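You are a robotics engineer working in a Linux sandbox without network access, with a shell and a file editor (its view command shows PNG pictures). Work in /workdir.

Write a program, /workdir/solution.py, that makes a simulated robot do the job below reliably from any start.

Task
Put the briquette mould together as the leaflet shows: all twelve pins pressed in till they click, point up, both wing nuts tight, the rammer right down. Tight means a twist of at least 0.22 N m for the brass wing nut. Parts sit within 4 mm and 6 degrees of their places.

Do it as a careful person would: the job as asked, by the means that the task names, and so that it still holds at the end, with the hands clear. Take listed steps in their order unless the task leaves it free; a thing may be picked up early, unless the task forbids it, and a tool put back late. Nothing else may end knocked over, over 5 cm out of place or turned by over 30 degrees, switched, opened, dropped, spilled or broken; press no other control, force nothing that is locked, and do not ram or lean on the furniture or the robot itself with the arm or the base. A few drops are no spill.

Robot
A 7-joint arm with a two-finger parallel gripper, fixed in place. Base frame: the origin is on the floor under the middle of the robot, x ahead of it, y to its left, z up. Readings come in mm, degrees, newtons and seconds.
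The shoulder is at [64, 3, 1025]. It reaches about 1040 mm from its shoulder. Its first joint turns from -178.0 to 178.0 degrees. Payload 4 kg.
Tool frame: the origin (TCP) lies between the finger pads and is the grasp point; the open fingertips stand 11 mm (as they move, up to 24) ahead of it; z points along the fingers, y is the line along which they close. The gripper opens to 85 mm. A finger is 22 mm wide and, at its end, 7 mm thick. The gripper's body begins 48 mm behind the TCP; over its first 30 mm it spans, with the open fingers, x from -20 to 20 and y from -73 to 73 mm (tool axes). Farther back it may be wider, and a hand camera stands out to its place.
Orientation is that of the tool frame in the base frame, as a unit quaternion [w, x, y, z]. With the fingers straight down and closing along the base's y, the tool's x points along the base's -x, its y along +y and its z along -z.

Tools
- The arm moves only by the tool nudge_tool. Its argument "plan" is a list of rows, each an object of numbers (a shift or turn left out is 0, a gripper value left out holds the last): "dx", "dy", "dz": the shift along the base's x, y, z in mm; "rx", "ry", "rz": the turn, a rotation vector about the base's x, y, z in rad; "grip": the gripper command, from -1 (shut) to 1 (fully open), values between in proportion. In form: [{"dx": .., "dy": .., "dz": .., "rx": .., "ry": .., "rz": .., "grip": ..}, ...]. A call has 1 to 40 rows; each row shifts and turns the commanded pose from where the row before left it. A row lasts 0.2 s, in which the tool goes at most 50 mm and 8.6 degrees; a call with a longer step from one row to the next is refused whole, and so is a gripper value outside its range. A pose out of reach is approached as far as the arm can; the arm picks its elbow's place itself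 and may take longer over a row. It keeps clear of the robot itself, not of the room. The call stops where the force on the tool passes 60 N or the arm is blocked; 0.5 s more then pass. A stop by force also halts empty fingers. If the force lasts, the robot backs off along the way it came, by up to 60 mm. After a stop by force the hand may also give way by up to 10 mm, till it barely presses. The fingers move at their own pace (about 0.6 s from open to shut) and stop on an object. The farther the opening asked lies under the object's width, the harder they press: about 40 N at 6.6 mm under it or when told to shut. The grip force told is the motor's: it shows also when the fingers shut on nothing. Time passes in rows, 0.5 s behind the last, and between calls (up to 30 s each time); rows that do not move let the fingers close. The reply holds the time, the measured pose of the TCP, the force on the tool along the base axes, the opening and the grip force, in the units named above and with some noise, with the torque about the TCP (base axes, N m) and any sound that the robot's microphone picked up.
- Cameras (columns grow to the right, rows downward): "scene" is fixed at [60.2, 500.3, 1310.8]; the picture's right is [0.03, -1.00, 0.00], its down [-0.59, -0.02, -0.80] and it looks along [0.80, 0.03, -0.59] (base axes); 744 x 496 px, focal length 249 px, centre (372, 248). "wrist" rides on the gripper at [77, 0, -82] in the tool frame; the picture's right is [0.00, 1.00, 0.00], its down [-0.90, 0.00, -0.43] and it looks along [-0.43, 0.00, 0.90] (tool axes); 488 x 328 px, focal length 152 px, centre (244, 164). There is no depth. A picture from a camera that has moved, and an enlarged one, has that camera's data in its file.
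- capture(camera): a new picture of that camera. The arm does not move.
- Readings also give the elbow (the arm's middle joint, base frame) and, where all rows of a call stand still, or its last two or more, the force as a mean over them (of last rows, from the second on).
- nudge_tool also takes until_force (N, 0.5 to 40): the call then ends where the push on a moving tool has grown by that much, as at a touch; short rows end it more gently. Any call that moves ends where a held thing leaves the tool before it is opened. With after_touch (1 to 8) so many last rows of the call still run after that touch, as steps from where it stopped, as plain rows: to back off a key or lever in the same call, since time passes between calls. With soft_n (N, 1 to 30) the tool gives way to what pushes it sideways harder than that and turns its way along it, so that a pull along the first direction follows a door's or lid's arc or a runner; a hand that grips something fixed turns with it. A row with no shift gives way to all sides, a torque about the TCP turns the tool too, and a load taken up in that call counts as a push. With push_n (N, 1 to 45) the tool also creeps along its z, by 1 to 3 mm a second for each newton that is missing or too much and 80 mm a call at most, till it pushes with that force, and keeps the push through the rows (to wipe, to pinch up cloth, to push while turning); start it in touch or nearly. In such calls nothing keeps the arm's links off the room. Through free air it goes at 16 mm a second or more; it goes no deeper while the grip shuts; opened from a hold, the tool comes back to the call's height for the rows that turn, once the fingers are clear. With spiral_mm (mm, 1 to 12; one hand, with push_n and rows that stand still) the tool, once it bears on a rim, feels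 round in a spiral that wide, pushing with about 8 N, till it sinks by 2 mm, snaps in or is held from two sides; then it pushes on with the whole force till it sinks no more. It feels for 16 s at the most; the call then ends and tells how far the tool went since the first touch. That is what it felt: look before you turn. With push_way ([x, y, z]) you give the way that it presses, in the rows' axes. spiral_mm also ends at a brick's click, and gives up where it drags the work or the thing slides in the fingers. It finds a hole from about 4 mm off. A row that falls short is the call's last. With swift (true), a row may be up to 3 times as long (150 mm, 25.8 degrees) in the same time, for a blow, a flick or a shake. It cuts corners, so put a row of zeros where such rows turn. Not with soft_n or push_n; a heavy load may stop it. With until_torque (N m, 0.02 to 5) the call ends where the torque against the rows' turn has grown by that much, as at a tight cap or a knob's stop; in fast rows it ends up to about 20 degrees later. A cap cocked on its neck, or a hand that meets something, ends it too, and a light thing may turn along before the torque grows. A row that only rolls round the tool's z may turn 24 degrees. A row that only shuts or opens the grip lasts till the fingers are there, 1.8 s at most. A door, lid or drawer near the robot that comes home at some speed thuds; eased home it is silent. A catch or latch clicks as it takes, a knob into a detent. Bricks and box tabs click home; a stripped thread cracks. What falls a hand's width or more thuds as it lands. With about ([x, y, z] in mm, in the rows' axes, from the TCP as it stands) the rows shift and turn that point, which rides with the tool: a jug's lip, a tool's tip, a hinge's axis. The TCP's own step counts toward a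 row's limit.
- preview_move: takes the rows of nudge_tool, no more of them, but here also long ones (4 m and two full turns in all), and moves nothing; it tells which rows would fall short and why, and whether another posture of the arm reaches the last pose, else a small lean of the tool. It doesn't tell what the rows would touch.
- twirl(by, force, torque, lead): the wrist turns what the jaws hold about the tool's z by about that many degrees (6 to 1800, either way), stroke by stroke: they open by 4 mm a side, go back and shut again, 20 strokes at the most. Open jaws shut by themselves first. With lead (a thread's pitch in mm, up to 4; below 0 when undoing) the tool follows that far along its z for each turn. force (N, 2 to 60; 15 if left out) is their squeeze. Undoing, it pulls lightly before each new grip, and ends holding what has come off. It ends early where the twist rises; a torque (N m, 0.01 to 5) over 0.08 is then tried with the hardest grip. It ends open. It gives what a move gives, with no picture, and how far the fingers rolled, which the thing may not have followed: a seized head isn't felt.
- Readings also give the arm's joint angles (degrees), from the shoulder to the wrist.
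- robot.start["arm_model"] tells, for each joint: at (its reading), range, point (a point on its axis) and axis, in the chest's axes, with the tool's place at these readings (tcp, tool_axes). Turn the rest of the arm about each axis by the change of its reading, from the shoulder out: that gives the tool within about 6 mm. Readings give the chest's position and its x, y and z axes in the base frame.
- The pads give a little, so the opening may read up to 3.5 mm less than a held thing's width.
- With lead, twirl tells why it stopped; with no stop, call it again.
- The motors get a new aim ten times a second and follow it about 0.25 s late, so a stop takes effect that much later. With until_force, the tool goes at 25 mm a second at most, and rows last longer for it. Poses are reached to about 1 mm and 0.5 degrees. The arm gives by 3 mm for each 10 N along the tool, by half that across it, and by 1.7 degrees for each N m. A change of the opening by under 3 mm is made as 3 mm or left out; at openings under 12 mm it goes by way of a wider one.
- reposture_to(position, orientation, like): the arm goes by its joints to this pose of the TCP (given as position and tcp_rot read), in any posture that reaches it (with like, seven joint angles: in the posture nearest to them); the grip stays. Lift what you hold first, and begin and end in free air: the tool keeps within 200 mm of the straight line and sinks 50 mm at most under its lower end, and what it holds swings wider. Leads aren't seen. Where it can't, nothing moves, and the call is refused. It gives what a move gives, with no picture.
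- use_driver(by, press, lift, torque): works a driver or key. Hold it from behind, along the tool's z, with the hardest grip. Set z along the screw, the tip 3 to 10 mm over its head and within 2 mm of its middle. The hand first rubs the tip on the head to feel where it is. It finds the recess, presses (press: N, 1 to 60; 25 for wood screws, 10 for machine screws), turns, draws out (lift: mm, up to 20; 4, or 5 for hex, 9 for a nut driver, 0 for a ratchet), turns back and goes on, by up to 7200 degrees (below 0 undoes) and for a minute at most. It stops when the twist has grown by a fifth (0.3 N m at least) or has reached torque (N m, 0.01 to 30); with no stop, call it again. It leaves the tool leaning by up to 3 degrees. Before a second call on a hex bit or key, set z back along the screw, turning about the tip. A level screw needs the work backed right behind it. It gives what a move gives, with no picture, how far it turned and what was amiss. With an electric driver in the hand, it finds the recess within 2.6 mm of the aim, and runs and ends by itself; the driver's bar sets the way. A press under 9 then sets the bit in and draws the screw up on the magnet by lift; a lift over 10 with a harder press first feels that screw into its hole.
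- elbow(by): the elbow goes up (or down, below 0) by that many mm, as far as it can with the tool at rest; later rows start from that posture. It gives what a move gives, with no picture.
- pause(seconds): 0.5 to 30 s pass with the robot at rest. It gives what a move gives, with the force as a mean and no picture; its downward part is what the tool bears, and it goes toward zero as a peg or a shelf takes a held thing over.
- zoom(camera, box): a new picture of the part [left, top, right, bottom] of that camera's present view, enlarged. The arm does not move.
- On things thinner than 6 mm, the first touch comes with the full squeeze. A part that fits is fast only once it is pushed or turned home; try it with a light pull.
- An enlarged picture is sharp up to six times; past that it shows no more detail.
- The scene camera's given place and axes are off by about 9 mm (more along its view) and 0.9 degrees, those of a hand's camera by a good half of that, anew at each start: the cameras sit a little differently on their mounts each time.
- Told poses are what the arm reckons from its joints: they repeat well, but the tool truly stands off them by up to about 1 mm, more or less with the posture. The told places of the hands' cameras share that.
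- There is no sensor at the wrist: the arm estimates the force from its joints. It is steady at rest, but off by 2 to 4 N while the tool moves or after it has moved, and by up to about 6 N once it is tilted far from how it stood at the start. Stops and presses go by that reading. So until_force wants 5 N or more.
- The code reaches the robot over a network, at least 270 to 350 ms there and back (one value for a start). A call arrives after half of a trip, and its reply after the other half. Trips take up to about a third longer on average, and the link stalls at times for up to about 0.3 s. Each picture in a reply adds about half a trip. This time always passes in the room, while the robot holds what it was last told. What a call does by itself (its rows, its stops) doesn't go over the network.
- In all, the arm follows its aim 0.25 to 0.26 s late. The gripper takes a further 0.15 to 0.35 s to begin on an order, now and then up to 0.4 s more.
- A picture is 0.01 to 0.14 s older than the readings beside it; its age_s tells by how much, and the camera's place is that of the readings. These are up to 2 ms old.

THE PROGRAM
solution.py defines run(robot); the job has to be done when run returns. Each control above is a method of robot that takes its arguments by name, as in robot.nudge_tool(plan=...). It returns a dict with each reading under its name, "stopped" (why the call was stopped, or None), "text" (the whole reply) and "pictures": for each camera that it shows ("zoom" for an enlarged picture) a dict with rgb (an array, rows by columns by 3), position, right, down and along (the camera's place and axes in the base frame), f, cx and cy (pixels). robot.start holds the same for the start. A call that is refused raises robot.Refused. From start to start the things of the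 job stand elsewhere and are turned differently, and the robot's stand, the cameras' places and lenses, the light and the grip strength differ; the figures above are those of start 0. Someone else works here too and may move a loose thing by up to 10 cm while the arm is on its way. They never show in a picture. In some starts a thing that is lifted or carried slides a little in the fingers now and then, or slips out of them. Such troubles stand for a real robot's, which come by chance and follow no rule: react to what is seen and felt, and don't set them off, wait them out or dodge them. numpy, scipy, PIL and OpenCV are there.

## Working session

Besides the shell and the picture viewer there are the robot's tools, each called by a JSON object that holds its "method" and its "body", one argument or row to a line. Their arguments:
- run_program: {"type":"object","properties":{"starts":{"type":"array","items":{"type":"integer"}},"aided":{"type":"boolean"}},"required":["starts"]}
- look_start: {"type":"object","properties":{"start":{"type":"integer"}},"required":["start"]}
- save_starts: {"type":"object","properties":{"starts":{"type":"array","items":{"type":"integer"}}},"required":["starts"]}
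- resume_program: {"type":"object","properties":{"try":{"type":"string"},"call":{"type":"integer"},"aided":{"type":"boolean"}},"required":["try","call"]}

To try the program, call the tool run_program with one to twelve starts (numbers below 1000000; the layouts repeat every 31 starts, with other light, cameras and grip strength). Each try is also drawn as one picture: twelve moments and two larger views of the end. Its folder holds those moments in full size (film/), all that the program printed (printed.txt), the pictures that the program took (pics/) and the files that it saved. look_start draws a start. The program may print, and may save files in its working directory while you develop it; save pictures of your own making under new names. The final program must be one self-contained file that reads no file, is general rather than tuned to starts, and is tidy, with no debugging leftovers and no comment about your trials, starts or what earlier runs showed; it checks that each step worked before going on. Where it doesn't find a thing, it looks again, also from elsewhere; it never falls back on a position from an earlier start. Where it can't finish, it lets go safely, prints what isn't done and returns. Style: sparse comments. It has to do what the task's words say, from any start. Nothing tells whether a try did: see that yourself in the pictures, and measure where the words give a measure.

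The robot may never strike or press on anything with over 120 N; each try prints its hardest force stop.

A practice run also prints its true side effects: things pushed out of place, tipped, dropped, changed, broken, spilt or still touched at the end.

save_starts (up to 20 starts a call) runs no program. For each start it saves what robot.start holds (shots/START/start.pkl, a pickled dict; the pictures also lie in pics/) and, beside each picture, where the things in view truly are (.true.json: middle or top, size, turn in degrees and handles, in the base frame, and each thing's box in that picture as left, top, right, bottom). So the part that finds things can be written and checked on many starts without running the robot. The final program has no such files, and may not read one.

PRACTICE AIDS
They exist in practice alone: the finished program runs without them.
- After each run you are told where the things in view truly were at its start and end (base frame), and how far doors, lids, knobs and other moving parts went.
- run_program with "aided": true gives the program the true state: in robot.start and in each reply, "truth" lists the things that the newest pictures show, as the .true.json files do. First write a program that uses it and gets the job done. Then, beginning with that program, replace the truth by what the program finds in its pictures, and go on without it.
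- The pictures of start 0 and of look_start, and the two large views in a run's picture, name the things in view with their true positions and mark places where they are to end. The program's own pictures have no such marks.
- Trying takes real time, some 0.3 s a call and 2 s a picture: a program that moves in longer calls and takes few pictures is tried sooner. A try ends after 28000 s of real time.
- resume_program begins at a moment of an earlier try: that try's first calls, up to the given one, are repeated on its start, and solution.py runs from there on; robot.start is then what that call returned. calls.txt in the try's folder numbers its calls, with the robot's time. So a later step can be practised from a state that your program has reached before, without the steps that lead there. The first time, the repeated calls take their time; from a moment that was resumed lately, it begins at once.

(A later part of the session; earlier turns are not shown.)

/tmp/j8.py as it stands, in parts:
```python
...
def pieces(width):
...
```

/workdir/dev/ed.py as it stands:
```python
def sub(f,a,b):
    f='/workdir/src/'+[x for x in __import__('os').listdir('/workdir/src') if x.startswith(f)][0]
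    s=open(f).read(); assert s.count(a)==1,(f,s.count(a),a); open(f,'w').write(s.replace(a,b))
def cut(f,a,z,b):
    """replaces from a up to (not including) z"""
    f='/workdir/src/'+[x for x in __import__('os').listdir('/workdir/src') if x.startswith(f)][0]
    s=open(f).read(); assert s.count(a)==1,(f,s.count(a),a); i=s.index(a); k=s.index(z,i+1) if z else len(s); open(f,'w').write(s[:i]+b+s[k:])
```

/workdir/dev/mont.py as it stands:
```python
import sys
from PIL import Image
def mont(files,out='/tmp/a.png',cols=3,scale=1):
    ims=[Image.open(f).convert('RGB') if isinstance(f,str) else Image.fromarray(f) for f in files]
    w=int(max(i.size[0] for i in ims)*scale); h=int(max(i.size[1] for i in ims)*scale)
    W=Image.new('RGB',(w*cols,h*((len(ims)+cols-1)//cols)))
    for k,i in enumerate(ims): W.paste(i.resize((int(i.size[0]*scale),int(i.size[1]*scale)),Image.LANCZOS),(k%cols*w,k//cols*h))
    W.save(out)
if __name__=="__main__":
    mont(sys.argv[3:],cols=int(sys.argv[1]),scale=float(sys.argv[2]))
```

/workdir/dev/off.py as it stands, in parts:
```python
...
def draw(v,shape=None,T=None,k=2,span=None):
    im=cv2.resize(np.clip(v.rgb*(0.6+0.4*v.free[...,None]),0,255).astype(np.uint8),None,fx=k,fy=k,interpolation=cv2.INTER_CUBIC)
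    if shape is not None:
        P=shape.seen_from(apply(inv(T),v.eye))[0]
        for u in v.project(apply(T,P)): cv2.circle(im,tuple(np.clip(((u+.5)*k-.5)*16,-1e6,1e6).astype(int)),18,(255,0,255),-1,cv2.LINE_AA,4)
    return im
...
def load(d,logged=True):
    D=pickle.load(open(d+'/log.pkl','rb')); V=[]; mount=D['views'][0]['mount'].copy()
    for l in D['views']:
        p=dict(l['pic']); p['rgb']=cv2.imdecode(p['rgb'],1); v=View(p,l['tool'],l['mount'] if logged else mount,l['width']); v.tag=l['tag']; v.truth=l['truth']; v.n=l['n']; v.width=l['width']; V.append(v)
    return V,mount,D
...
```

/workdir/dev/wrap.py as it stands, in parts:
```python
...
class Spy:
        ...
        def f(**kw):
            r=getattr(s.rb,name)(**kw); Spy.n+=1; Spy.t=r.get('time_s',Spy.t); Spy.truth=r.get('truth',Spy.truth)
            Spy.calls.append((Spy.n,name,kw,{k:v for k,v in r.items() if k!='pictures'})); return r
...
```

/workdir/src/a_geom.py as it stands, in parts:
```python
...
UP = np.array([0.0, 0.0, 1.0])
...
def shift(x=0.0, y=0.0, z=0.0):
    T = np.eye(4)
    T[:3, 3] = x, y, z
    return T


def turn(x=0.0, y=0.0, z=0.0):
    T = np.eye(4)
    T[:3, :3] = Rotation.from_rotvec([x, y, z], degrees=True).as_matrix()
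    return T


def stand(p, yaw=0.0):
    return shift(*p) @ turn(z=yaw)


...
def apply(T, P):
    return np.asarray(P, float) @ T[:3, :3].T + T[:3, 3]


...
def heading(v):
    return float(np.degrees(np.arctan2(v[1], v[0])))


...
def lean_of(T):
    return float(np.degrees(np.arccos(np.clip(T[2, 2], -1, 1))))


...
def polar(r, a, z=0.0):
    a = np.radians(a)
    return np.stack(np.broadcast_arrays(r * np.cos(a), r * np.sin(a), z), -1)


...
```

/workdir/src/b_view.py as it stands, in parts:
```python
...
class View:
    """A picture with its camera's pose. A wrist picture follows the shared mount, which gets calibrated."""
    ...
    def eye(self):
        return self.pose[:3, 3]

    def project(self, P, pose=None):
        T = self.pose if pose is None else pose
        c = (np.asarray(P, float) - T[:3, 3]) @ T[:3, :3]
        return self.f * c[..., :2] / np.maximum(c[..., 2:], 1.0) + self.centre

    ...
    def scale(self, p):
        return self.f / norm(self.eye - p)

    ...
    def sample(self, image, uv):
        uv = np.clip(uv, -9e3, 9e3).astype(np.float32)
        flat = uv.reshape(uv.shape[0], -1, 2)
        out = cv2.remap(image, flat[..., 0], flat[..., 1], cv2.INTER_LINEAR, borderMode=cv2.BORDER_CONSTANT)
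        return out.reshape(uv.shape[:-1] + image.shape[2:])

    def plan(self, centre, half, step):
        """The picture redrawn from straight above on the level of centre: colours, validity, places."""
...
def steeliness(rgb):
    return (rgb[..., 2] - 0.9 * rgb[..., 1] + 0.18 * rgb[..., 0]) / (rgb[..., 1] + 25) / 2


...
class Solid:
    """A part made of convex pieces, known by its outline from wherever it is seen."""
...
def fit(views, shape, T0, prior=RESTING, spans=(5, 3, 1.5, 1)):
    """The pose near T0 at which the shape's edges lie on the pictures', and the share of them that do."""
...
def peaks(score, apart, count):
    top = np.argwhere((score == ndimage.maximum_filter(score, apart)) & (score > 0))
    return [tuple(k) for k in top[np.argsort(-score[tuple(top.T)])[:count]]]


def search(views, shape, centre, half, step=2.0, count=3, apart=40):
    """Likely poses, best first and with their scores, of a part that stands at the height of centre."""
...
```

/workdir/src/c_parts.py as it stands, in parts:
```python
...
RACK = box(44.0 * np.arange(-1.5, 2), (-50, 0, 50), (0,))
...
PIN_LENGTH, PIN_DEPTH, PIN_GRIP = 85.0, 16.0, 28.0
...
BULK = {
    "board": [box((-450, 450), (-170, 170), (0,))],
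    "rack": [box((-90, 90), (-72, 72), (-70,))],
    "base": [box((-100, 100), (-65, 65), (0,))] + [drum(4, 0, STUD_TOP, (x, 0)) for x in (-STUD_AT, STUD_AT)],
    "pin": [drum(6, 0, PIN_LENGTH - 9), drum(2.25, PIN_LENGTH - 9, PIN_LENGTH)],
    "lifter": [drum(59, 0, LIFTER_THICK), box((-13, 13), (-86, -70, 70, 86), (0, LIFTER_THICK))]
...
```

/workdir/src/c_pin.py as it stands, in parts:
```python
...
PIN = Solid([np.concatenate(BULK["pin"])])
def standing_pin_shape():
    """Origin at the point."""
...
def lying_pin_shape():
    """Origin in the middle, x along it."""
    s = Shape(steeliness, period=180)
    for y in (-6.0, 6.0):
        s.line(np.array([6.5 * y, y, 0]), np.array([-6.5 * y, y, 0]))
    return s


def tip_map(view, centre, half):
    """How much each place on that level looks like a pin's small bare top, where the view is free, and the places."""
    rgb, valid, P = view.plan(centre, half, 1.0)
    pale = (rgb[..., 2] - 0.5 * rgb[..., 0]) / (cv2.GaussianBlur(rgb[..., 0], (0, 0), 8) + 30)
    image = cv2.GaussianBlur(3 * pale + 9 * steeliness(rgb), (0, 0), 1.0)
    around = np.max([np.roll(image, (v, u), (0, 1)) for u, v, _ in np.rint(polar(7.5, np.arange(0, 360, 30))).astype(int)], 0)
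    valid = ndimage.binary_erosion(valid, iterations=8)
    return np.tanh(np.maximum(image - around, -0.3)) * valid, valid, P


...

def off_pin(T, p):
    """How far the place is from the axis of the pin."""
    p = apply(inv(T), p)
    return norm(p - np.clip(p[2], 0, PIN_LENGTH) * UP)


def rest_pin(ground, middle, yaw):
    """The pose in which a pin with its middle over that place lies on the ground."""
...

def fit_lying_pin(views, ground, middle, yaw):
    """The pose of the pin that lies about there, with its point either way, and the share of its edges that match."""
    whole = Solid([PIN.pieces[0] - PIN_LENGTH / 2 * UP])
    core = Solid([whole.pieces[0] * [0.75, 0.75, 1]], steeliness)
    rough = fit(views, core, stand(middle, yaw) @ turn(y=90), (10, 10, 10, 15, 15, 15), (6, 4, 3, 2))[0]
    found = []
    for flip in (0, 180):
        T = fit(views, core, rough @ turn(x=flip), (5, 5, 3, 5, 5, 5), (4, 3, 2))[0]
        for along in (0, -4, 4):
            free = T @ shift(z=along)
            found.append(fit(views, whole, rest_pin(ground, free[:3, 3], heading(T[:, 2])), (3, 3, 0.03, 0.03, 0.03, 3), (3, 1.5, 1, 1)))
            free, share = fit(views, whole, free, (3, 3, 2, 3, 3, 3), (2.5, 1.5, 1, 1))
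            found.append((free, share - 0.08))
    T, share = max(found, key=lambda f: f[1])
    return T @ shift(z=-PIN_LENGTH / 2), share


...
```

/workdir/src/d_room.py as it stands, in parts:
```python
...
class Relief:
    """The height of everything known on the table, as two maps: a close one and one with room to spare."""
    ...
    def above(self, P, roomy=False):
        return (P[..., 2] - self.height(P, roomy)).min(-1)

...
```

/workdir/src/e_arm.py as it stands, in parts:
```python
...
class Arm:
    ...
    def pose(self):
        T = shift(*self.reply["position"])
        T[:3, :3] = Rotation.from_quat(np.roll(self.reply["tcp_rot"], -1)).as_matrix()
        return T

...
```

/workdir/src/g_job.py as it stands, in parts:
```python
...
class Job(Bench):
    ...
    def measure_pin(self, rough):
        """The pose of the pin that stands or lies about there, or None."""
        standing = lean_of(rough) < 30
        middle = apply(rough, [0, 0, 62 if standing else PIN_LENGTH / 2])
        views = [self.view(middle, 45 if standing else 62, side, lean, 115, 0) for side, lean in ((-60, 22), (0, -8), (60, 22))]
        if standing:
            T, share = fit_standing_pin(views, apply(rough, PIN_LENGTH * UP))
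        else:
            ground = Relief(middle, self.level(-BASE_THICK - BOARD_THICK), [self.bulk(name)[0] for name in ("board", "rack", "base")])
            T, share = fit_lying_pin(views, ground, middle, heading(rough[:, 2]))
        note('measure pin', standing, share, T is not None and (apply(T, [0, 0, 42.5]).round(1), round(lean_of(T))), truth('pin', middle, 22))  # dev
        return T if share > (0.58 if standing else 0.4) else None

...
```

```bash
cd /workdir; grep -n -E "rack|measure pin|DROP|SNAG|right pin|\] pin |take|set " runs/025_start8/notes.txt | cut -c1-210 | head -60
```

```text
12:[28 69] rack [475.  551.1 831.4] y135.0 l0.0 0.45
14:[30 73] pin pin 2 [-0.4 -0.2 -0. ] 0.05 0.93 tilt 0
18:[42 98] pin pin 5 [-0.6  0.5 -0. ] 0.09 1.0 tilt 0
22:[54 122] pin pin 1 [-0.1 -0.  -0. ] 0.05 0.97 tilt 0
26:[66 146] pin pin 8 [-0.7  0.3 -0. ] 0.09 0.94 tilt 0
30:[78 170] pin pin 4 [-0.2  0.1 -0. ] 0.04 0.92 tilt 0
31:[82 180] SNAG the pin 4 met something on its way
32:[85 189] set pin 4 0.19 12.2 [([361.0, 616.0, 789.0], -45.0, 0)]
33:[90 196] pin pin 4 [-0.1  0.2 -0. ] 0.15 0.98 tilt 0
34:[94 207] SNAG the pin 4 met something on its way
35:[97 217] set pin 4 -0.02 12.2 [([360.0, 616.0, 789.0], -45.0, 0)]
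36:[102 223] pin pin 4 [-0.1 -0.  -0. ] 0.12 0.95 tilt 0
37:[106 235] SNAG the pin 4 met something on its way
38:[109 244] set pin 4 -0.04 12.2 [([362.0, 617.0, 790.0], -46.0, 0)]
39:[114 251] pin pin 4 [-0.3  0.6 -0. ] 0.37 0.97 tilt 0
40:[118 262] SNAG the pin 4 met something on its way
41:[119 265] DROP pin 4 [498.4 510.7 873.7] stopped in row 12: the held thing left the tool; the commanded pose is now the measured one [([357.0, 527.0, 789.0], -45.0, 0), ([388.0, 496.0, 789.0], -45.0, 0), ([4
42:[132 290] measure pin True 0.81 (array([534.3, 479.6, 788.4]), 0) [([534.0, 480.0, 789.0], -50.0, 0)]
43:[134 295] pin pin 1 [-0.1 -0.2  0. ] 0.17 0.92 tilt 0
44:[138 304] DROP pin 1 [678.  365.6 875.9] stopped in row 12: the held thing left the tool; the commanded pose is now the measured one [([608.0, 339.0, 794.0], -45.0, 0), ([608.0, 369.0, 794.0], -45.0, 0), ([6
45:[138 304] SNAG the pin 1 slipped from the fingers
46:[151 328] measure pin True 0.85 (array([666. , 364.4, 809. ]), 0) [([666.0, 364.0, 809.0], -51.0, 0)]
47:[153 332] pin pin 1 [-0.2  0.1 -0. ] 0.13 0.9 tilt 6
48:[156 338] DROP pin 1 [667.4 364.6 876.9] stopped in row 3: the held thing left the tool; the commanded pose is now the measured one [([608.0, 339.0, 794.0], -45.0, 0), ([608.0, 369.0, 794.0], -45.0, 0), ([62
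49:[156 338] SNAG the pin 1 slipped from the fingers
50:[175 373] measure pin True 0.85 (array([419.2, 464.8, 788.7]), 0) [([419.0, 465.0, 789.0], -45.0, 0)]
51:[177 379] pin pin 1 [-0.1 -0.  -0. ] 0.35 0.85 tilt 0
52:[181 389] SNAG the pin 1 met something on its way
53:[184 398] set pin 1 0.25 12.2 [([362.0, 616.0, 790.0], -45.0, 0)]
54:[189 405] pin pin 1 [ 0.4  0.1 -0. ] 0.08 0.95 tilt 0
55:[193 416] SNAG the pin 1 met something on its way
56:[196 425] set pin 1 0.34 12.2 [([361.0, 616.0, 789.0], -45.0, 0)]
57:[201 433] pin pin 1 [ 0.4  0.3 -0. ] 0.23 0.97 tilt 0
58:[205 445] SNAG the pin 1 met something on its way
59:[208 454] set pin 1 0.16 12.2 [([361.0, 617.0, 789.0], -45.0, 0)]
60:[213 461] pin pin 1 [-0.4  0.1 -0. ] 0.34 0.97 tilt 0
61:[217 472] SNAG the pin 1 met something on its way
62:[220 481] set pin 1 0.06 12.2 [([361.0, 616.0, 789.0], -46.0, 0)]
63:[225 488] pin pin 1 [-0.5 -0.3 -0. ] 0.1 0.97 tilt 0
64:[229 499] SNAG the pin 1 met something on its way
65:[232 509] set pin 1 -0.04 12.2 [([361.0, 616.0, 789.0], -46.0, 0)]
66:[237 515] pin pin 1 [-0.1  0.1 -0. ] 0.07 0.97 tilt 0
67:[241 523] DROP pin 1 [470.6 530.8 897.9] stopped in row 9: the held thing left the tool; the commanded pose is now the measured one [([357.0, 527.0, 789.0], -45.0, 0), ([388.0, 496.0, 789.0], -45.0, 0), ([43
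68:[241 523] SNAG the pin 1 slipped from the fingers
69:[254 547] measure pin True 0.89 (array([437.5, 554.7, 804.9]), 0) [([437.0, 555.0, 805.0], -51.0, 0)]
70:[256 552] pin pin 1 [ 0.1 -0.2 -0. ] 0.26 0.95 tilt 0
71:[260 563] SNAG the pin 1 met something on its way
72:[263 572] set pin 1 2.78 11.5 [([361.0, 617.0, 789.0], -52.0, 0)]
73:[268 579] pin pin 1 [ 1.5  0.6 -0. ] 0.37 0.95 tilt 0
74:[272 590] SNAG the pin 1 met something on its way
75:[275 599] set pin 1 2.8 11.5 [([360.0, 616.0, 790.0], -52.0, 1)]
76:[280 606] pin pin 1 [-0.4 -0.5 -0. ] 0.16 0.97 tilt 0
77:[284 617] SNAG the pin 1 met something on its way
78:[287 626] set pin 1 2.65 11.5 [([360.0, 615.0, 790.0], -52.0, 0)]
79:[292 633] pin pin 1 [-0.1 -0.3 -0. ] 0.33 0.97 tilt 0
83:[304 658] pin pin 0 [ 0.8  1.7 -0. ] 0.0 0.09 tilt 10
84:[322 692] measure pin True 0.75 (array([387.9, 495.9, 789.1]), 1) [([388.0, 496.0, 789.0], -45.0, 0)]
85:[324 697] pin pin 0 [-0.1  0.3 -0. ] 0.35 0.96 tilt 0
89:[336 722] pin pin 7 [-0.5 -0.4 -0. ] 0.04 0.92 tilt 0
93:[348 749] pin pin 11 [-0.9  0.4  0. ] 0.05 0.88 tilt 0
```

```bash
cd /workdir; grep -n -E "measure pin|DROP|SNAG|right pin|\] pin |take|set |home" runs/025_start8/notes.txt | cut -c1-200 | sed -n '61,110p'; cat runs/025_start8/printed.txt | tail -3
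```

```text
98:[378 808] measure pin True 0.36 (array([450.1, 434.7, 797.4]), 5) [([450.0, 434.0, 789.0], -45.0, 0)]
99:[384 820] measure pin True 0.46 (array([357.8, 527.3, 790.2]), 5) [([357.0, 527.0, 789.0], -45.0, 0)]
100:[392 837] pin pin 10 [-0.7  0.1 -0. ] 0.1 0.93 tilt 6
104:[414 883] measure pin True 0.77 (array([356.7, 527.1, 781.7]), 1) [([357.0, 527.0, 789.0], -45.0, 0)]
105:[416 890] pin pin 0 [-3.4  2.2  0. ] 0.68 0.94 tilt 0
110:[430 918] home 8 False -40.8
111:[442 942] measure pin False 0.28 (array([465.8, 332.6, 744.6]), 90) []
112:[456 970] pin pin 6 [ 0.2  0.6 -0. ] 0.0 0.18 tilt 10
113:[476 1008] pin pin 9 [-0.2  0.4 -0. ] 0.0 0.18 tilt 10
114:[518 1089] measure pin True 0.62 (array([610.8, 355.1, 794.6]), 6) [([592.0, 364.0, 801.0], -56.0, 28), ([608.0, 339.0, 793.0], -45.0, 0), ([609.0, 370.0, 794.0], -45.0, 3), ([623.0, 354.0, 794.0]
116:[535 1142] SNAG the hand was stopped on its way
118:[563 1199] measure pin True 0.63 (array([615.2, 356.6, 795.1]), 6) [([592.0, 364.0, 801.0], -56.0, 28), ([608.0, 339.0, 793.0], -45.0, 0), ([609.0, 370.0, 794.0], -45.0, 3), ([623.0, 354.0, 794.0]
119:[563 1199] right pin pin 0 None
120:[605 1287] measure pin False 0.69 (array([694.1, 320.1, 772.4]), 90) [([694.0, 321.0, 773.0], 33.0, 90)]
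122:[622 1345] SNAG the hand was stopped on its way
124:[650 1403] measure pin False 0.64 (array([694.1, 320.1, 772.4]), 90) [([694.0, 321.0, 773.0], 33.0, 90)]
125:[650 1403] right pin pin 1 (33, np.float64(-7.5), 0, array([-380.,    1.,  -20.]))
127:[654 1418] take pin 1 [-0.3  0.4  0.2  0.  -0.2 -0.1] tilt 33.23 width 12.0 12.2 [-2.7, 0.2, -0.2] [([622.0, 387.0, 795.0], -42.0, 1), ([642.0, 368.0, 793.0], -52.0, 0), ([623.0, 354.0, 794.0], -4
128:[659 1436] set pin 1 2.06 12.2 [([340.0, 623.0, 790.0], 60.0, 0)]
129:[681 1482] pin pin 1 [ 0.5 -1.  -0. ] 0.16 1.0 tilt 0
139:[708 1533] home 8 False -32.0
141:[723 1567] measure pin False 0.38 (array([553.5, 373.7, 772.4]), 90) [([554.0, 376.0, 786.0], 60.0, 71)]
142:[741 1602] measure pin False 0.5 (array([555.6, 374. , 781.2]), 78) [([554.0, 376.0, 786.0], 60.0, 71)]
143:[747 1616] measure pin False 0.47 (array([555.2, 374.1, 779.1]), 80) [([554.0, 376.0, 786.0], 60.0, 71)]
144:[747 1616] right pin pin 1 (4, np.float64(-3.9), 90, array([-380.,    1.,  -20.]))
146:[750 1626] take pin 1 [ 1.2  0.3  4.2  0.4 -0.4  0.2] tilt 4.45 width 12.0 -9 [-2.4, 0.2, 6.0] [([554.0, 376.0, 786.0], 60.0, 71)]
147:[764 1654] measure pin True 0.7 (array([446.1, 434.3, 783.1]), 9) [([445.0, 434.0, 790.0], -53.0, 8)]
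148:[770 1668] measure pin False 0.7 (array([554.1, 375.3, 785.3]), 70) [([554.0, 375.0, 786.0], 60.0, 71)]
149:[770 1668] right pin pin 1 (29, np.float64(-8.0), 0, array([-380.,    1.,  -20.]))
151:[774 1680] take pin 1 [-0.2  0.   0.4  0.3 -0.1  0.1] tilt 28.61 width 12.0 12.2 [-2.3, 0.5, -0.8] [([553.0, 375.0, 786.0], 61.0, 72)]
152:[779 1700] set pin 1 1.57 12.2 [([341.0, 624.0, 790.0], -148.0, 2)]
153:[783 1708] pin pin 2 [-2.2  1.3  0. ] 9.06 0.94 tilt 0
158:[797 1735] home 8 False -26.6
159:[809 1759] measure pin False 0.29 (array([467.8, 330.4, 745.3]), 90) []
160:[827 1796] measure pin True 0.65 (array([626.3, 353.7, 792.3]), 6) [([642.0, 368.0, 793.0], -52.0, 0), ([626.0, 353.0, 794.0], -45.0, 5), ([642.0, 340.0, 794.0], -42.0, 0)]
161:[829 1802] pin pin 1 [ 2.9 -0.8 -0. ] 0.16 1.0 tilt 0
169:[852 1846] home 8 False -36.1
170:[864 1870] measure pin False 0.79 (array([545.1, 369.8, 772.4]), 90) [([545.0, 370.0, 773.0], -120.0, 90)]
171:[870 1883] measure pin False 0.3 (array([469.6, 328.5, 746.2]), 91) []
172:[888 1919] measure pin False 0.82 (array([545.1, 369.8, 772.4]), 90) [([545.0, 370.0, 773.0], -120.0, 90)]
173:[888 1919] right pin pin 1 (8, np.float64(-5.9), 90, array([-380.,    1.,  -20.]))
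175:[891 1932] take pin 1 [-0.3  1.4 10.7  0.5 -0.4  0.1] tilt 8.0 width 12.0 -9 [-4.5, -1.2, 0.2] [([545.0, 370.0, 773.0], -120.0, 90)]
176:[917 1982] measure pin False 0.78 (array([545.1, 369.7, 772.4]), 90) [([545.0, 370.0, 773.0], -120.0, 90)]
177:[917 1982] right pin pin 1 (8, np.float64(-5.9), 90, array([-380.,    1.,  -20.]))
179:[920 1995] take pin 1 [-0.6  2.   9.8  0.3 -0.7 -0.2] tilt 8.0 width 12.0 -9 [-2.3, -0.4, -0.2] [([545.0, 370.0, 773.0], -120.0, 90)]
180:[946 2045] measure pin False 0.81 (array([545.1, 369.6, 772.4]), 90) [([545.0, 370.0, 773.0], -120.0, 90)]
181:[946 2045] right pin pin 1 (8, np.float64(-5.6), 90, array([-380.,    1.,  -20.]))
183:[949 2056] take pin 1 [-1.4  3.7  4.5  0.1 -0.4  0.4] tilt 8.0 width 12.0 -9 [-4.5, 0.6, 7.6] [([545.0, 370.0, 773.0], -120.0, 90)]
184:[963 2084] measure pin True 0.57 (array([629.7, 357.2, 792. ]), 7) [([642.0, 368.0, 793.0], -52.0, 0), ([626.0, 353.0, 794.0], -45.0, 4), ([642.0, 340.0, 794.0], -42.0, 0)]
185:[981 2120] measure pin False 0.83 (array([545.2, 369.6, 772.4]), 90) [([545.0, 370.0, 773.0], -120.0, 90)]
Could not press in the pins: the hand was stopped on its way.
Not done: press in the pins; put the lifter over the pins; find the wing nuts; put the barrel on; put on the first wing nut; put on the second wing nut; tighten the second wing nut; tighten the first wing nut; check the second wing nut; push the rammer right down.
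```

```bash
cd /workdir; grep -n -E "measure pin|DROP|SNAG|right pin|take|set |home" runs/025_start5/notes.txt | cut -c1-190 | head -70
```

```text
31:[82 175] DROP pin 0 [612.2 438.9 873.1] stopped in row 12: the held thing left the tool; the commanded pose is now the measured one [([523.0, 424.0, 794.0], -44.0, 1), ([552.0, 424.0, 794
32:[82 175] SNAG the pin 0 slipped from the fingers
33:[95 199] measure pin False 0.6 (array([572.3, 430.6, 772.4]), 90) [([552.0, 424.0, 794.0], -45.0, 1), ([572.0, 432.0, 773.0], 17.0, 90)]
34:[101 212] measure pin False 0.64 (array([572.2, 430.8, 772.4]), 90) [([552.0, 424.0, 794.0], -45.0, 1), ([572.0, 432.0, 773.0], 17.0, 90)]
35:[101 212] right pin pin 0 (42, np.float64(-6.0), 0, array([-380.,  -38.,  -21.]))
37:[104 227] take pin 0 [ 3.3 -9.9 10.9  0.4 -0.1 -0.3] tilt 42.0 width 12.0 -9 [-1.4, -1.4, 3.4] [([523.0, 424.0, 794.0], -44.0, 1), ([552.0, 424.0, 794.0], -44.0, 1), ([538.0, 439.0, 794.0
38:[112 242] measure pin False 0.59 (array([571.6, 433. , 772.4]), 90) [([552.0, 424.0, 794.0], -44.0, 1), ([572.0, 432.0, 773.0], 17.0, 90)]
39:[112 242] right pin pin 0 (42, np.float64(-6.0), 0, array([-380.,  -38.,  -21.]))
41:[115 255] take pin 0 [  4.1 -12.3  14.4  -0.1  -0.1  -0.2] tilt 42.0 width 12.0 -9 [-2.0, -1.0, 1.7] [([552.0, 424.0, 794.0], -44.0, 1), ([538.0, 439.0, 794.0], -45.0, 1), ([572.0, 432.0,
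42:[123 270] measure pin False 0.46 (array([562.8, 446.6, 772.4]), 90) [([568.0, 425.0, 773.0], 14.0, 90)]
43:[123 270] right pin pin 0 (10, np.float64(-6.1), 90, array([-380.,  -38.,  -21.]))
45:[127 281] take pin 0 [-0.2 -0.4  0.3  0.   0.1  0. ] tilt 9.99 width 12.0 0.0 [0.2, -0.8, 1.8] [([519.0, 420.0, 794.0], -48.0, 1), ([549.0, 419.0, 794.0], -48.0, 0), ([533.0, 404.0, 793.0
46:[135 297] measure pin False 0.47 (array([562.5, 447.6, 772.4]), 90) []
47:[135 297] right pin pin 0 (12, np.float64(-6.5), 90, array([-380.,  -38.,  -21.]))
49:[143 316] measure pin False 0.46 (array([565.8, 434.5, 772.4]), 90) []
50:[143 316] right pin pin 0 (24, np.float64(-5.9), 0, array([-380.,  -38.,  -21.]))
52:[146 330] take pin 0 [  3.2 -10.9  26.2   0.1  -0.6  -0.1] tilt 24.0 width 12.0 -9 [0.9, -1.8, 1.0] [([549.0, 419.0, 794.0], -48.0, 0), ([534.0, 434.0, 794.0], -49.0, 1), ([568.0, 425.0, 
53:[154 344] measure pin False 0.58 (array([568.5, 423.9, 771.8]), 91) [([568.0, 425.0, 773.0], 14.0, 90)]
54:[154 344] right pin pin 0 (38, np.float64(-2.7), 0, array([-380.,  -38.,  -21.]))
56:[157 358] take pin 0 [ 14.8 -11.   53.5   0.2  -0.9  -0.1] tilt 37.65 width 12.0 -9 [-2.2, -0.7, 6.3] [([519.0, 420.0, 794.0], -48.0, 1), ([549.0, 419.0, 794.0], -48.0, 0), ([534.0, 434.0
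57:[165 372] measure pin False 0.6 (array([568.2, 424.5, 772.4]), 90) [([549.0, 418.0, 794.0], -48.0, 0), ([568.0, 425.0, 773.0], 14.0, 90)]
58:[165 372] right pin pin 0 (24, np.float64(-5.3), 0, array([-380.,  -38.,  -21.]))
60:[168 386] take pin 0 [ 4.1 -9.7 25.2 -0.  -0.3  0.1] tilt 24.0 width 12.0 -9 [-0.3, -0.3, 2.5] [([549.0, 418.0, 794.0], -48.0, 0), ([535.0, 434.0, 794.0], -49.0, 1), ([568.0, 425.0, 773.0
61:[176 400] measure pin False 0.55 (array([568.3, 424.4, 772.4]), 90) [([549.0, 418.0, 794.0], -48.0, 0), ([568.0, 425.0, 773.0], 14.0, 90)]
62:[176 400] right pin pin 0 (24, np.float64(-5.3), 0, array([-380.,  -38.,  -21.]))
64:[179 414] take pin 0 [  4.2 -10.2  24.8   0.1  -0.3  -0.1] tilt 24.0 width 12.0 -9 [-0.8, 1.4, 0.7] [([549.0, 418.0, 794.0], -48.0, 0), ([535.0, 434.0, 794.0], -49.0, 1), ([568.0, 425.0, 
66:[190 438] measure pin False 0.67 (array([568.2, 424.2, 771.1]), 91) [([549.0, 418.0, 794.0], -48.0, 0), ([568.0, 425.0, 773.0], 14.0, 90)]
67:[190 438] right pin pin 0 None
74:[209 477] home 5 False 15.9
75:[221 500] measure pin False 0.61 (array([560.1, 421.6, 772.4]), 90) [([577.0, 434.0, 809.0], -52.0, 0), ([549.0, 418.0, 794.0], -48.0, 0), ([560.0, 423.0, 773.0], 15.0, 90)]
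76:[227 513] measure pin False 0.6 (array([560.2, 421.7, 772.4]), 90) [([577.0, 434.0, 809.0], -52.0, 0), ([549.0, 418.0, 794.0], -48.0, 0), ([560.0, 423.0, 773.0], 15.0, 90)]
77:[227 513] right pin pin 1 None
95:[277 600] SNAG a pin did not find its hole
96:[280 608] set pin 3 -1.24 11.5 [([609.0, 298.0, 790.0], -85.0, 2)]
101:[301 644] measure pin False 0.54 (array([558.6, 423.4, 772.4]), 90) [([548.0, 418.0, 794.0], -47.0, 2), ([569.0, 432.0, 794.0], -85.0, 1), ([558.0, 425.0, 773.0], 27.0, 90)]
102:[301 644] right pin pin 1 None
103:[307 660] measure pin False 0.26 (array([565.8, 428.8, 772.4]), 90) [([548.0, 418.0, 794.0], -47.0, 2), ([569.0, 432.0, 794.0], -85.0, 1), ([558.0, 425.0, 773.0], 27.0, 90)]
120:[374 777] SNAG a pin did not find its hole
121:[377 785] set pin 7 -1.36 11.5 [([607.0, 293.0, 789.0], -41.0, 15)]
122:[404 836] measure pin False 0.63 (array([625.1, 327.9, 751.8]), 90) [([625.0, 328.0, 753.0], -27.0, 90)]
124:[418 863] measure pin True 0.52 (array([536.8, 422.2, 808.1]), 1) [([519.0, 420.0, 794.0], -48.0, 0), ([548.0, 418.0, 794.0], -47.0, 1), ([533.0, 404.0, 793.0], -48.0, 0), ([533.0, 434.0
125:[424 876] measure pin False 0.26 (array([548.5, 249.1, 743.9]), 89) []
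126:[430 888] measure pin False 0.28 (array([514.6, 284.2, 740.4]), 90) []
143:[491 995] SNAG a pin did not find its hole
144:[494 1003] set pin 11 -1.26 11.5 [([699.0, 188.0, 789.0], -41.0, 14)]
146:[529 1069] measure pin False 0.59 (array([744.5, 206.7, 751.1]), 91) [([745.0, 207.0, 753.0], 175.0, 90)]
148:[546 1103] DROP pin 6 [389.3 638.  856.1] stopped in row 3: the held thing left the tool; the commanded pose is now the measured one [([322.0, 633.0, 789.0], -45.0, 0), ([357.0, 668.0, 7
149:[546 1103] SNAG the pin 6 slipped from the fingers
150:[559 1127] measure pin True 0.92 (array([388.3, 637. , 788.2]), 0) [([388.0, 637.0, 789.0], -42.0, 0)]
152:[577 1160] DROP pin 3 [389.4 638.3 856.1] stopped in row 1: the held thing left the tool; the commanded pose is now the measured one [([322.0, 633.0, 789.0], -45.0, 0), ([357.0, 668.0, 7
153:[577 1160] SNAG the pin 3 slipped from the fingers
154:[590 1183] measure pin True 0.84 (array([388.1, 637.2, 788.8]), 0) [([388.0, 638.0, 789.0], -41.0, 0)]
173:[657 1301] home 6 False -42.4
174:[669 1324] measure pin False 0.72 (array([591.1, 486. , 764.4]), 111) [([592.0, 487.0, 764.0], -67.0, 111)]
192:[731 1432] SNAG a pin did not find its hole
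193:[734 1441] set pin 10 -3.33 11.5 [([744.0, 206.0, 753.0], 175.0, 90), ([697.0, 184.0, 789.0], -39.0, 28)]
195:[769 1507] measure pin False 0.52 (array([714.5, 203. , 754.2]), 87) [([716.0, 205.0, 755.0], -33.0, 87)]
212:[830 1614] SNAG a pin did not find its hole
213:[833 1622] set pin 9 -1.23 11.5 [([261.0, 655.0, 789.0], -41.0, 15)]
214:[848 1650] measure pin False 0.77 (array([278.4, 689.3, 751.8]), 90) [([278.0, 689.0, 753.0], -26.0, 90)]
216:[874 1699] measure pin False 0.74 (array([592. , 486.7, 763.5]), 111) [([592.0, 487.0, 764.0], -67.0, 111)]
217:[874 1699] right pin pin 3 None
218:[898 1750] measure pin False 0.52 (array([625. , 327.9, 751.8]), 90) [([625.0, 328.0, 753.0], -27.0, 90)]
219:[898 1750] right pin pin 0 None
220:[922 1802] measure pin False 0.63 (array([716.2, 204.1, 751.8]), 90) [([716.0, 204.0, 755.0], -32.0, 88)]
221:[922 1802] right pin pin 4 (8, np.float64(-6.8), 90, array([134.,  96., -21.]))
223:[926 1818] take pin 4 [-1.1  0.1 -0.1 -0.1  0.1 -0.1] tilt 8.0 width 12.0 12.0 [-1.2, -0.3, 1.0] [([716.0, 204.0, 755.0], -32.0, 88)]
224:[928 1822] DROP pin 4 [709.2 193.7 893.5] stopped in row 6: the held thing left the tool; the commanded pose is now the measured one [([746.0, 206.0, 753.0], 174.0, 90), ([713.0, 198.0, 
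225:[928 1822] SNAG the pin 4 slipped from the fingers
```

```bash
cd /workdir; cat > /tmp/k3.py <<'E'
exec(open('/workdir/dev/off.py').read())
import re,os
# collect measure_pin events
EV=[]
for d in sorted(glob.glob('/workdir/runs/02[15]_start*')):
    L=open(d+'/notes.txt').read().split('\n')
    if not any('measure pin' in l for l in L): continue
    D=pickle.load(open(d+'/log.pkl','rb')); cp=D['state']['cp']; th=list(cp.values())[-1][1][1]['things']; th=cp[[k for k in cp if k in('3','survey')][0]][1][1]['things']
    for l in L:
        m=re.match(r'\[(\d+) \d+\] measure pin (\w+) ([\d.]+) (.*)',l)
        if not m: continue
        n=int(m[1]); vs=[v for v in D['views'] if v['n']<=n][-3:]
        seated=[int(x.split()[3]) for x in L[:L.index(l)] if '] in ' in x]
        EV.append(dict(d=d,n=n,standing=m[2]=='True',share=float(m[3]),rest=m[4],views=vs,things=th,seated=sorted(set(seated))))
pickle.dump(EV,open('/tmp/pinev.pkl','wb')); print(len(EV),sum(e['standing'] for e in EV))
E
python /tmp/k3.py
cat > /tmp/k4.py <<'E'
exec(open('/workdir/dev/off.py').read())
EV=pickle.load(open('/tmp/pinev.pkl','rb'))
def views(e):
    V=[]
    for l in e['views']:
        p=dict(l['pic']); p['rgb']=cv2.imdecode(p['rgb'],1); v=View(p,l['tool'],l['mount'],l['width']); v.truth=l['truth']; V.append(v)
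    return V
def ev(d,n): return [e for e in EV if e['d'].endswith(d) and e['n']==n][0]
if __name__=='__main__':
    ims=[]
    for d,n in (('025_start8',378),('025_start8',723),('025_start5',123),('025_start5',301)):
        ims+=[draw(v,k=1) for v in views(ev(d,n))]
    mont(ims,cols=3,scale=0.9)
E
python /tmp/k4.py
```

```text
101 47
```

View /tmp/a.png

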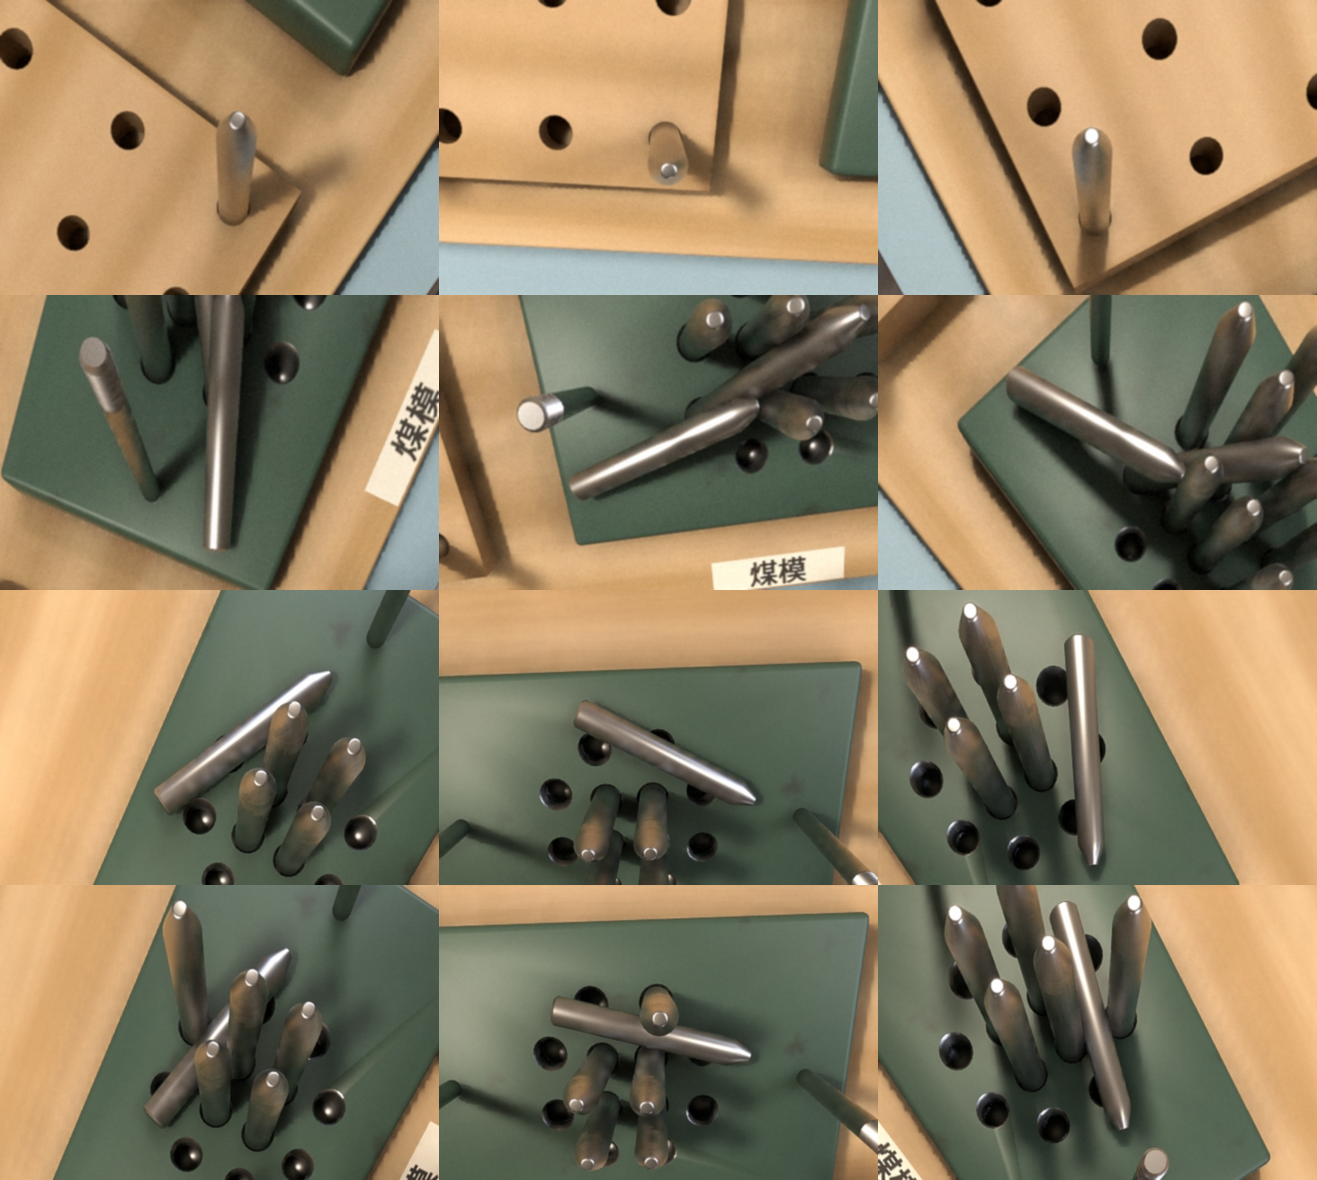

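```bash
cd /workdir; cp -r src /tmp/src_bak4; cat > /tmp/e8.py <<'E'
exec(open('/workdir/dev/ed.py').read())
cut('c_pin','def tip_map(','def off_pin(','''def tip_map(views, centre, half):
    """How much each place on that level looks like a pin's small bare top, and the places."""
    total, count = 0.0, 0.0
    for view in views:
        rgb, valid, P = view.plan(centre, half, 1.0)
        pale = (rgb[..., 2] - 0.5 * rgb[..., 0]) / (cv2.GaussianBlur(rgb[..., 0], (0, 0), 8) + 30)
        image = cv2.GaussianBlur(3 * pale + 9 * steeliness(rgb), (0, 0), 1.0)
        around = np.max([np.roll(image, (v, u), (0, 1)) for u, v, _ in np.rint(polar(7.5, np.arange(0, 360, 30))).astype(int)], 0)
        valid = ndimage.binary_erosion(valid, iterations=8)
        total, count = total + np.tanh(np.maximum(image - around, 0)) * valid, count + valid
    return total / np.maximum(count, 2), P


def find_tips(views, centre, half, heights):
    """The pin points that the views agree on about that place and at those heights over it, best first."""
    scores, places = zip(*(tip_map(views, centre + z * UP, half) for z in heights))
    score = np.array(scores)
    return [places[score[:, v, u].argmax()][v, u] for v, u in peaks(score.max(0), 15, 20) if score[:, v, u].max() > 0.42]


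def find_rack(views, centre, half):
    """The pose of the grid of pin points, and its score."""
    spot, P = tip_map(views, centre, half)
    spot = cv2.GaussianBlur(spot.astype(np.float32), (0, 0), 1.0)
    best = (None, 0.0)
    for yaw in np.arange(0, 180, 1.5):
        total = sum(np.roll(spot, (-v, -u), (0, 1)) for u, v, _ in np.rint(apply(turn(z=yaw), RACK)).astype(int)) / len(RACK)
        k = np.unravel_index(total.argmax(), total.shape)
        if total[k] > best[1]:
            best = stand(P[k], yaw), float(total[k])
    return best


def fit_standing_pin(views, tip):
    """The pose of the pin whose point is there, and the share of its edges that match."""
    shape, leans = standing_pin_shape(), polar(np.repeat([0, 7, 14], [1, 6, 6]), np.arange(0, 780, 60))
    best = (None, 0.0)
    for lean in leans:
        if best[1] < 0.75:
            best = max(best, fit(views, shape, stand(tip) @ turn(*lean), (2, 2, 2, 8, 8, 0.01), (3, 2, 1)), key=lambda f: f[1])
    return best[0] @ shift(z=-PIN_LENGTH) if best[1] else None, best[1]


''')
cut('c_pin','def fit_lying_pin(',None,'''def along_axis(middle, axis):
    return stand(middle, heading(axis)) @ turn(y=np.degrees(np.arctan2(norm(axis[:2]), axis[2])))


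def steel_strips(views, ground, near):
    """Poses, about their middles, of the strips of a pin's size near that place that stand out most by their tint."""
    maps = [cv2.GaussianBlur(np.tanh(12 * steeliness(v.rgb) - 0.5), (0, 0), 0.8 * v.scale(near)) for v in views]
    length = np.linspace(-36, 36, 9)
    along, across = np.r_[np.tile(length, 4), -47, 47], np.r_[np.repeat([-3, 3, -9, 9], 9), 0, 0]
    sign = np.r_[np.repeat([1, -1], 18), -3, -3]

    def score(middle, axis):
        total = 0.0
        for view, image in zip(views, maps):
            side = np.cross(axis, middle - view.eye)
            side /= norm(side, axis=1)[:, None]
            uv = view.project(middle[:, None] + along[:, None] * axis[:, None] + across[:, None] * side[:, None])
            seen = view.sample(view.free, uv)
            value = view.sample(image, uv)
            total = total + (seen * (value - np.median(image)) * sign).sum(1)
        sunk = 4 - ground.above(middle[:, None] + length[:, None] * axis[:, None])
        return total - 3 * np.maximum(sunk, 0) - np.maximum(-sunk - 16, 0)
    rng = np.random.default_rng(0)
    axis = rng.normal(size=(30000, 3)) * (1, 1, 0.4)
    axis /= norm(axis, axis=1)[:, None]
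    middle = near + rng.uniform(-1, 1, axis.shape) * (24, 24, 0)
    middle[:, 2] += 6 - ground.above(middle[:, None] + length[:, None] * axis[:, None])
    for spread in (3, 2, 1.2, 0.7, 0):
        best = np.argsort(-score(middle, axis))[:100].repeat(40 if spread else 1)
        middle = middle[best] + rng.normal(size=(len(best), 3)) * spread
        axis = axis[best] + rng.normal(size=(len(best), 3)) * spread / 35
        axis /= norm(axis, axis=1)[:, None]
    return along_axis(middle[0], axis[0])


def fit_lying_pin(views, ground, near):
    """The pose of the pin that lies or leans about there, and the share of its edges that match."""
    whole = Solid([PIN.pieces[0] - PIN_LENGTH / 2 * UP])
    rough, found = steel_strips(views, ground, near), []
    for T in (rough, rough @ turn(x=180)):
        for along in (0, -4, 4, -9, 9):
            free = T @ shift(z=along)
            found.append(fit(views, whole, rest_pin(ground, free[:3, 3], heading(T[:, 2])), (3, 3, 0.03, 0.03, 0.03, 3), (3, 1.5, 1, 1)))
            free, share = fit(views, whole, free, (3, 3, 2, 3, 3, 3), (2.5, 1.5, 1, 1))
            found.append((free, share - 0.08))
    T, share = max(found, key=lambda f: f[1])
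    return T @ shift(z=-PIN_LENGTH / 2), share


def spot_pins(views, centre, half):
    """Rough poses of the pins that the views show standing or lying about that place on the board."""
    found = [stand(tip - PIN_LENGTH * UP) for tip in find_tips(views, centre, half, np.arange(70, 108, 3.0))]
    lying = [g for z in (6, 16, 26) for g in search(views, lying_pin_shape(), centre + z * UP, half, 1.5, 8, 14) if g[1] > 0.335]
    lying.sort(key=lambda g: -g[1])
    for k, (T, _) in enumerate(lying):
        if all((abs(apply(inv(other), T[:3, 3])[:2]) > (45, 8)).any() for other, _ in lying[:k]):
            found.append(T @ turn(y=90) @ shift(z=-PIN_LENGTH / 2))
    return found
''')
E
python /tmp/e8.py
cat > /tmp/k5.py <<'E'
exec(open('/tmp/k4.py').read().split("if __name__")[0])
import re,time
def ground_of(e):
    th=e['things']; return Relief(th['base'][:3,3],th['base'][2,3]-32,[apply(th[n],BULK[n][0]) for n in ('board','rack','base')])
def aimed(V):
    # the point that the three zooms centre on
    A=np.zeros((3,3)); b=np.zeros(3)
    for v in V:
        h,w=v.free.shape; d=np.r_[(np.array([w/2,h/2])-v.centre)/v.f,1]@v.pose[:3,:3].T; d/=norm(d); M=np.eye(3)-np.outer(d,d); A+=M; b+=M@v.eye
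    return np.linalg.solve(A,b)
def pins(V): return [t for t in V[-1].truth or [] if 'pin' in t['name']]
if __name__=='__main__':
  for e in EV:
    if e['standing']: continue
    V=views(e); near=aimed(V); t0=time.time(); T,s=fit_lying_pin(V,ground_of(e),near); m=apply(T,[0,0,42.5])
    P=[t for t in pins(V) if t['tilt']>20]; t=min(P,key=lambda t:norm(np.array(t['centre'])-m),default=None)
    print(e['d'][-10:],e['n'],'old %.2f new %.2f'%(e['share'],s),'lean %.0f'%lean_of(T),t and ('err %.1f tilt %d near %.0f'%(norm(np.array(t['centre'])-m),t['tilt'],norm(np.array(t['centre'])-near))),'t %.1f'%(time.time()-t0))
E
python /tmp/k5.py
```

```text
Traceback (most recent call last):
  File "/tmp/k5.py", line 15, in <module>
    V=views(e); near=aimed(V); t0=time.time(); T,s=fit_lying_pin(V,ground_of(e),near); m=apply(T,[0,0,42.5])
                                                                   ~~~~~~~~~^^^
  File "/tmp/k5.py", line 4, in ground_of
    th=e['things']; return Relief(th['base'][:3,3],th['base'][2,3]-32,[apply(th[n],BULK[n][0]) for n in ('board','rack','base')])
                                                                             ~~^^^
KeyError: 'rack'
```

```bash
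cd /workdir; sed -i "s/    th=e\['things'\]; return/    th=e['things']; th['rack']=th['base']@shift(-233.7,-4.8,65); return/" /tmp/k5.py; python /tmp/k5.py
```

```text
021_start6 85 old 0.51 new 0.48 lean 90 err 0.6 tilt 90 near 1 t 0.8
021_start6 91 old 0.50 new 0.49 lean 90 err 0.5 tilt 90 near 1 t 0.7
021_start6 204 old 0.72 new 0.69 lean 104 err 1.6 tilt 103 near 5 t 0.7
021_start6 267 old 0.44 new 0.43 lean 86 err 1.7 tilt 90 near 2 t 0.8
021_start6 291 old 0.60 new 0.67 lean 104 err 1.3 tilt 103 near 26 t 0.7
021_start6 315 old 0.59 new 0.62 lean 89 err 1.3 tilt 90 near 0 t 0.7
021_start6 321 old 0.63 new 0.63 lean 90 err 0.7 tilt 90 near 2 t 0.8
021_start6 400 old 0.69 new 0.55 lean 104 err 1.1 tilt 103 near 3 t 0.7
021_start9 145 old 0.59 new 0.58 lean 90 err 1.4 tilt 90 near 3 t 0.7
021_start9 151 old 0.59 new 0.57 lean 90 err 1.7 tilt 90 near 2 t 0.8
021_start9 172 old 0.60 new 0.60 lean 90 err 1.6 tilt 90 near 3 t 0.7
021_start9 265 old 0.54 new 0.55 lean 90 err 2.2 tilt 90 near 2 t 0.7
025_start3 185 old 0.65 new 0.66 lean 86 err 1.2 tilt 87 near 3 t 0.8
025_start3 203 old 0.60 new 0.62 lean 86 err 1.4 tilt 87 near 2 t 0.7
025_start3 219 old 0.59 new 0.58 lean 90 err 1.4 tilt 90 near 1 t 0.8
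025_start3 235 old 0.51 new 0.50 lean 90 err 3.0 tilt 90 near 2 t 0.8
025_start5 95 old 0.60 new 0.65 lean 90 err 1.5 tilt 90 near 1 t 0.8
025_start5 101 old 0.64 new 0.63 lean 90 err 1.3 tilt 90 near 2 t 0.8
025_start5 112 old 0.59 new 0.58 lean 90 err 1.2 tilt 90 near 1 t 0.8
025_start5 123 old 0.46 new 0.60 lean 90 err 0.9 tilt 90 near 10 t 0.8
025_start5 135 old 0.47 new 0.53 lean 90 err 1.2 tilt 90 near 23 t 0.8
025_start5 143 old 0.46 new 0.62 lean 90 err 1.1 tilt 90 near 24 t 0.8
025_start5 154 old 0.58 new 0.60 lean 90 err 1.3 tilt 90 near 11 t 0.8
025_start5 165 old 0.60 new 0.61 lean 90 err 1.6 tilt 90 near 14 t 0.8
025_start5 176 old 0.55 new 0.57 lean 90 err 6.4 tilt 90 near 0 t 0.9
025_start5 190 old 0.67 new 0.65 lean 90 err 1.5 tilt 90 near 0 t 0.8
025_start5 221 old 0.61 new 0.60 lean 90 err 1.4 tilt 90 near 2 t 0.8
025_start5 227 old 0.60 new 0.59 lean 90 err 1.4 tilt 90 near 1 t 0.8
025_start5 301 old 0.54 new 0.55 lean 90 err 1.8 tilt 90 near 3 t 0.8
025_start5 307 old 0.26 new 0.58 lean 90 err 1.8 tilt 90 near 10 t 0.8
025_start5 404 old 0.63 new 0.63 lean 90 err 1.2 tilt 90 near 2 t 0.8
025_start5 424 old 0.26 new 0.21 lean 90 err 113.5 tilt 90 near 108 t 0.8
025_start5 430 old 0.28 new 0.24 lean 90 err 111.7 tilt 90 near 119 t 0.8
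025_start5 529 old 0.59 new 0.62 lean 90 err 2.1 tilt 90 near 7 t 0.8
025_start5 669 old 0.72 new 0.74 lean 112 err 0.3 tilt 111 near 6 t 0.7
025_start5 769 old 0.52 new 0.67 lean 87 err 1.1 tilt 87 near 7 t 0.7
025_start5 848 old 0.77 new 0.77 lean 90 err 1.3 tilt 90 near 2 t 0.8
025_start5 874 old 0.74 new 0.75 lean 111 err 0.5 tilt 111 near 1 t 0.7
025_start5 898 old 0.52 new 0.56 lean 90 err 1.4 tilt 90 near 2 t 0.7
025_start5 922 old 0.63 new 0.64 lean 90 err 3.2 tilt 88 near 2 t 0.8
025_start8 442 old 0.28 new 0.26 lean 90 err 134.2 tilt 28 near 134 t 0.7
025_start8 605 old 0.69 new 0.69 lean 90 err 1.1 tilt 90 near 0 t 0.7
025_start8 650 old 0.64 new 0.64 lean 90 err 1.1 tilt 90 near 1 t 0.8
025_start8 723 old 0.38 new 0.69 lean 72 err 1.6 tilt 71 near 14 t 0.7
025_start8 741 old 0.50 new 0.76 lean 72 err 1.4 tilt 71 near 14 t 0.7
025_start8 747 old 0.47 new 0.47 lean 70 err 9.5 tilt 71 near 5 t 0.8
025_start8 770 old 0.70 new 0.73 lean 71 err 0.8 tilt 71 near 7 t 0.7
025_start8 809 old 0.29 new 0.28 lean 89 err 129.2 tilt 45 near 126 t 0.7
025_start8 864 old 0.79 new 0.78 lean 90 err 0.7 tilt 90 near 2 t 0.8
025_start8 870 old 0.30 new 0.19 lean 90 err 90.1 tilt 90 near 86 t 0.8
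025_start8 888 old 0.82 new 0.80 lean 90 err 0.7 tilt 90 near 1 t 0.8
025_start8 917 old 0.78 new 0.79 lean 90 err 0.7 tilt 90 near 0 t 0.8
025_start8 946 old 0.81 new 0.78 lean 90 err 0.8 tilt 90 near 0 t 0.8
025_start8 981 old 0.83 new 0.82 lean 90 err 0.8 tilt 90 near 1 t 0.8
```

```bash
cd /workdir; cat > /tmp/k6.py <<'E'
exec(open('/tmp/k5.py').read().split("if __name__")[0].replace("exec(open('/tmp/k4.py').read().split(\"",""),globals()) if 0 else None
src=open('/tmp/k5.py').read(); exec(src[:src.rindex("if __name__")])
ims=[]
for d,n in (('025_start5',176),('025_start8',747),('021_start6',267)):
    e=ev(d,n); V=views(e); g=ground_of(e); near=aimed(V); T,s=fit_lying_pin(V,g,near); R=steel_strips(V,g,near); print(s,R[:3,3],R[:3,2],apply(T,[0,0,42.5]),T[:3,2],[(t['centre'],t['yaw'],t['tilt']) for t in pins(V) if t['tilt']>20])
    ims+=[draw(v,PIN,T,k=1) for v in V]
mont(ims,cols=3,scale=0.9)
E
python /tmp/k6.py
```

```text
0.5728387832641602 [568.36 426.21 774.3 ] [-0.23  0.97 -0.01] [569.68 418.89 772.36] [ 0.24 -0.97  0.  ] [([568.0, 425.0, 773.0], 14.0, 90)]
0.46675447940826414 [548.82 377.34 783.2 ] [ 0.82 -0.46  0.34] [546.21 379.33 781.79] [ 0.84 -0.42  0.33] [([597.0, 363.0, 797.0], -54.0, 37), ([554.0, 376.0, 786.0], 60.0, 71)]
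0.43002341508865355 [379.63 470.67 773.5 ] [-0.82  0.57 -0.03] [381.31 469.33 774.69] [ 0.81 -0.58  0.08] [([381.0, 469.0, 773.0], 54.0, 90), ([302.0, 416.0, 760.0], 22.0, 103)]
```

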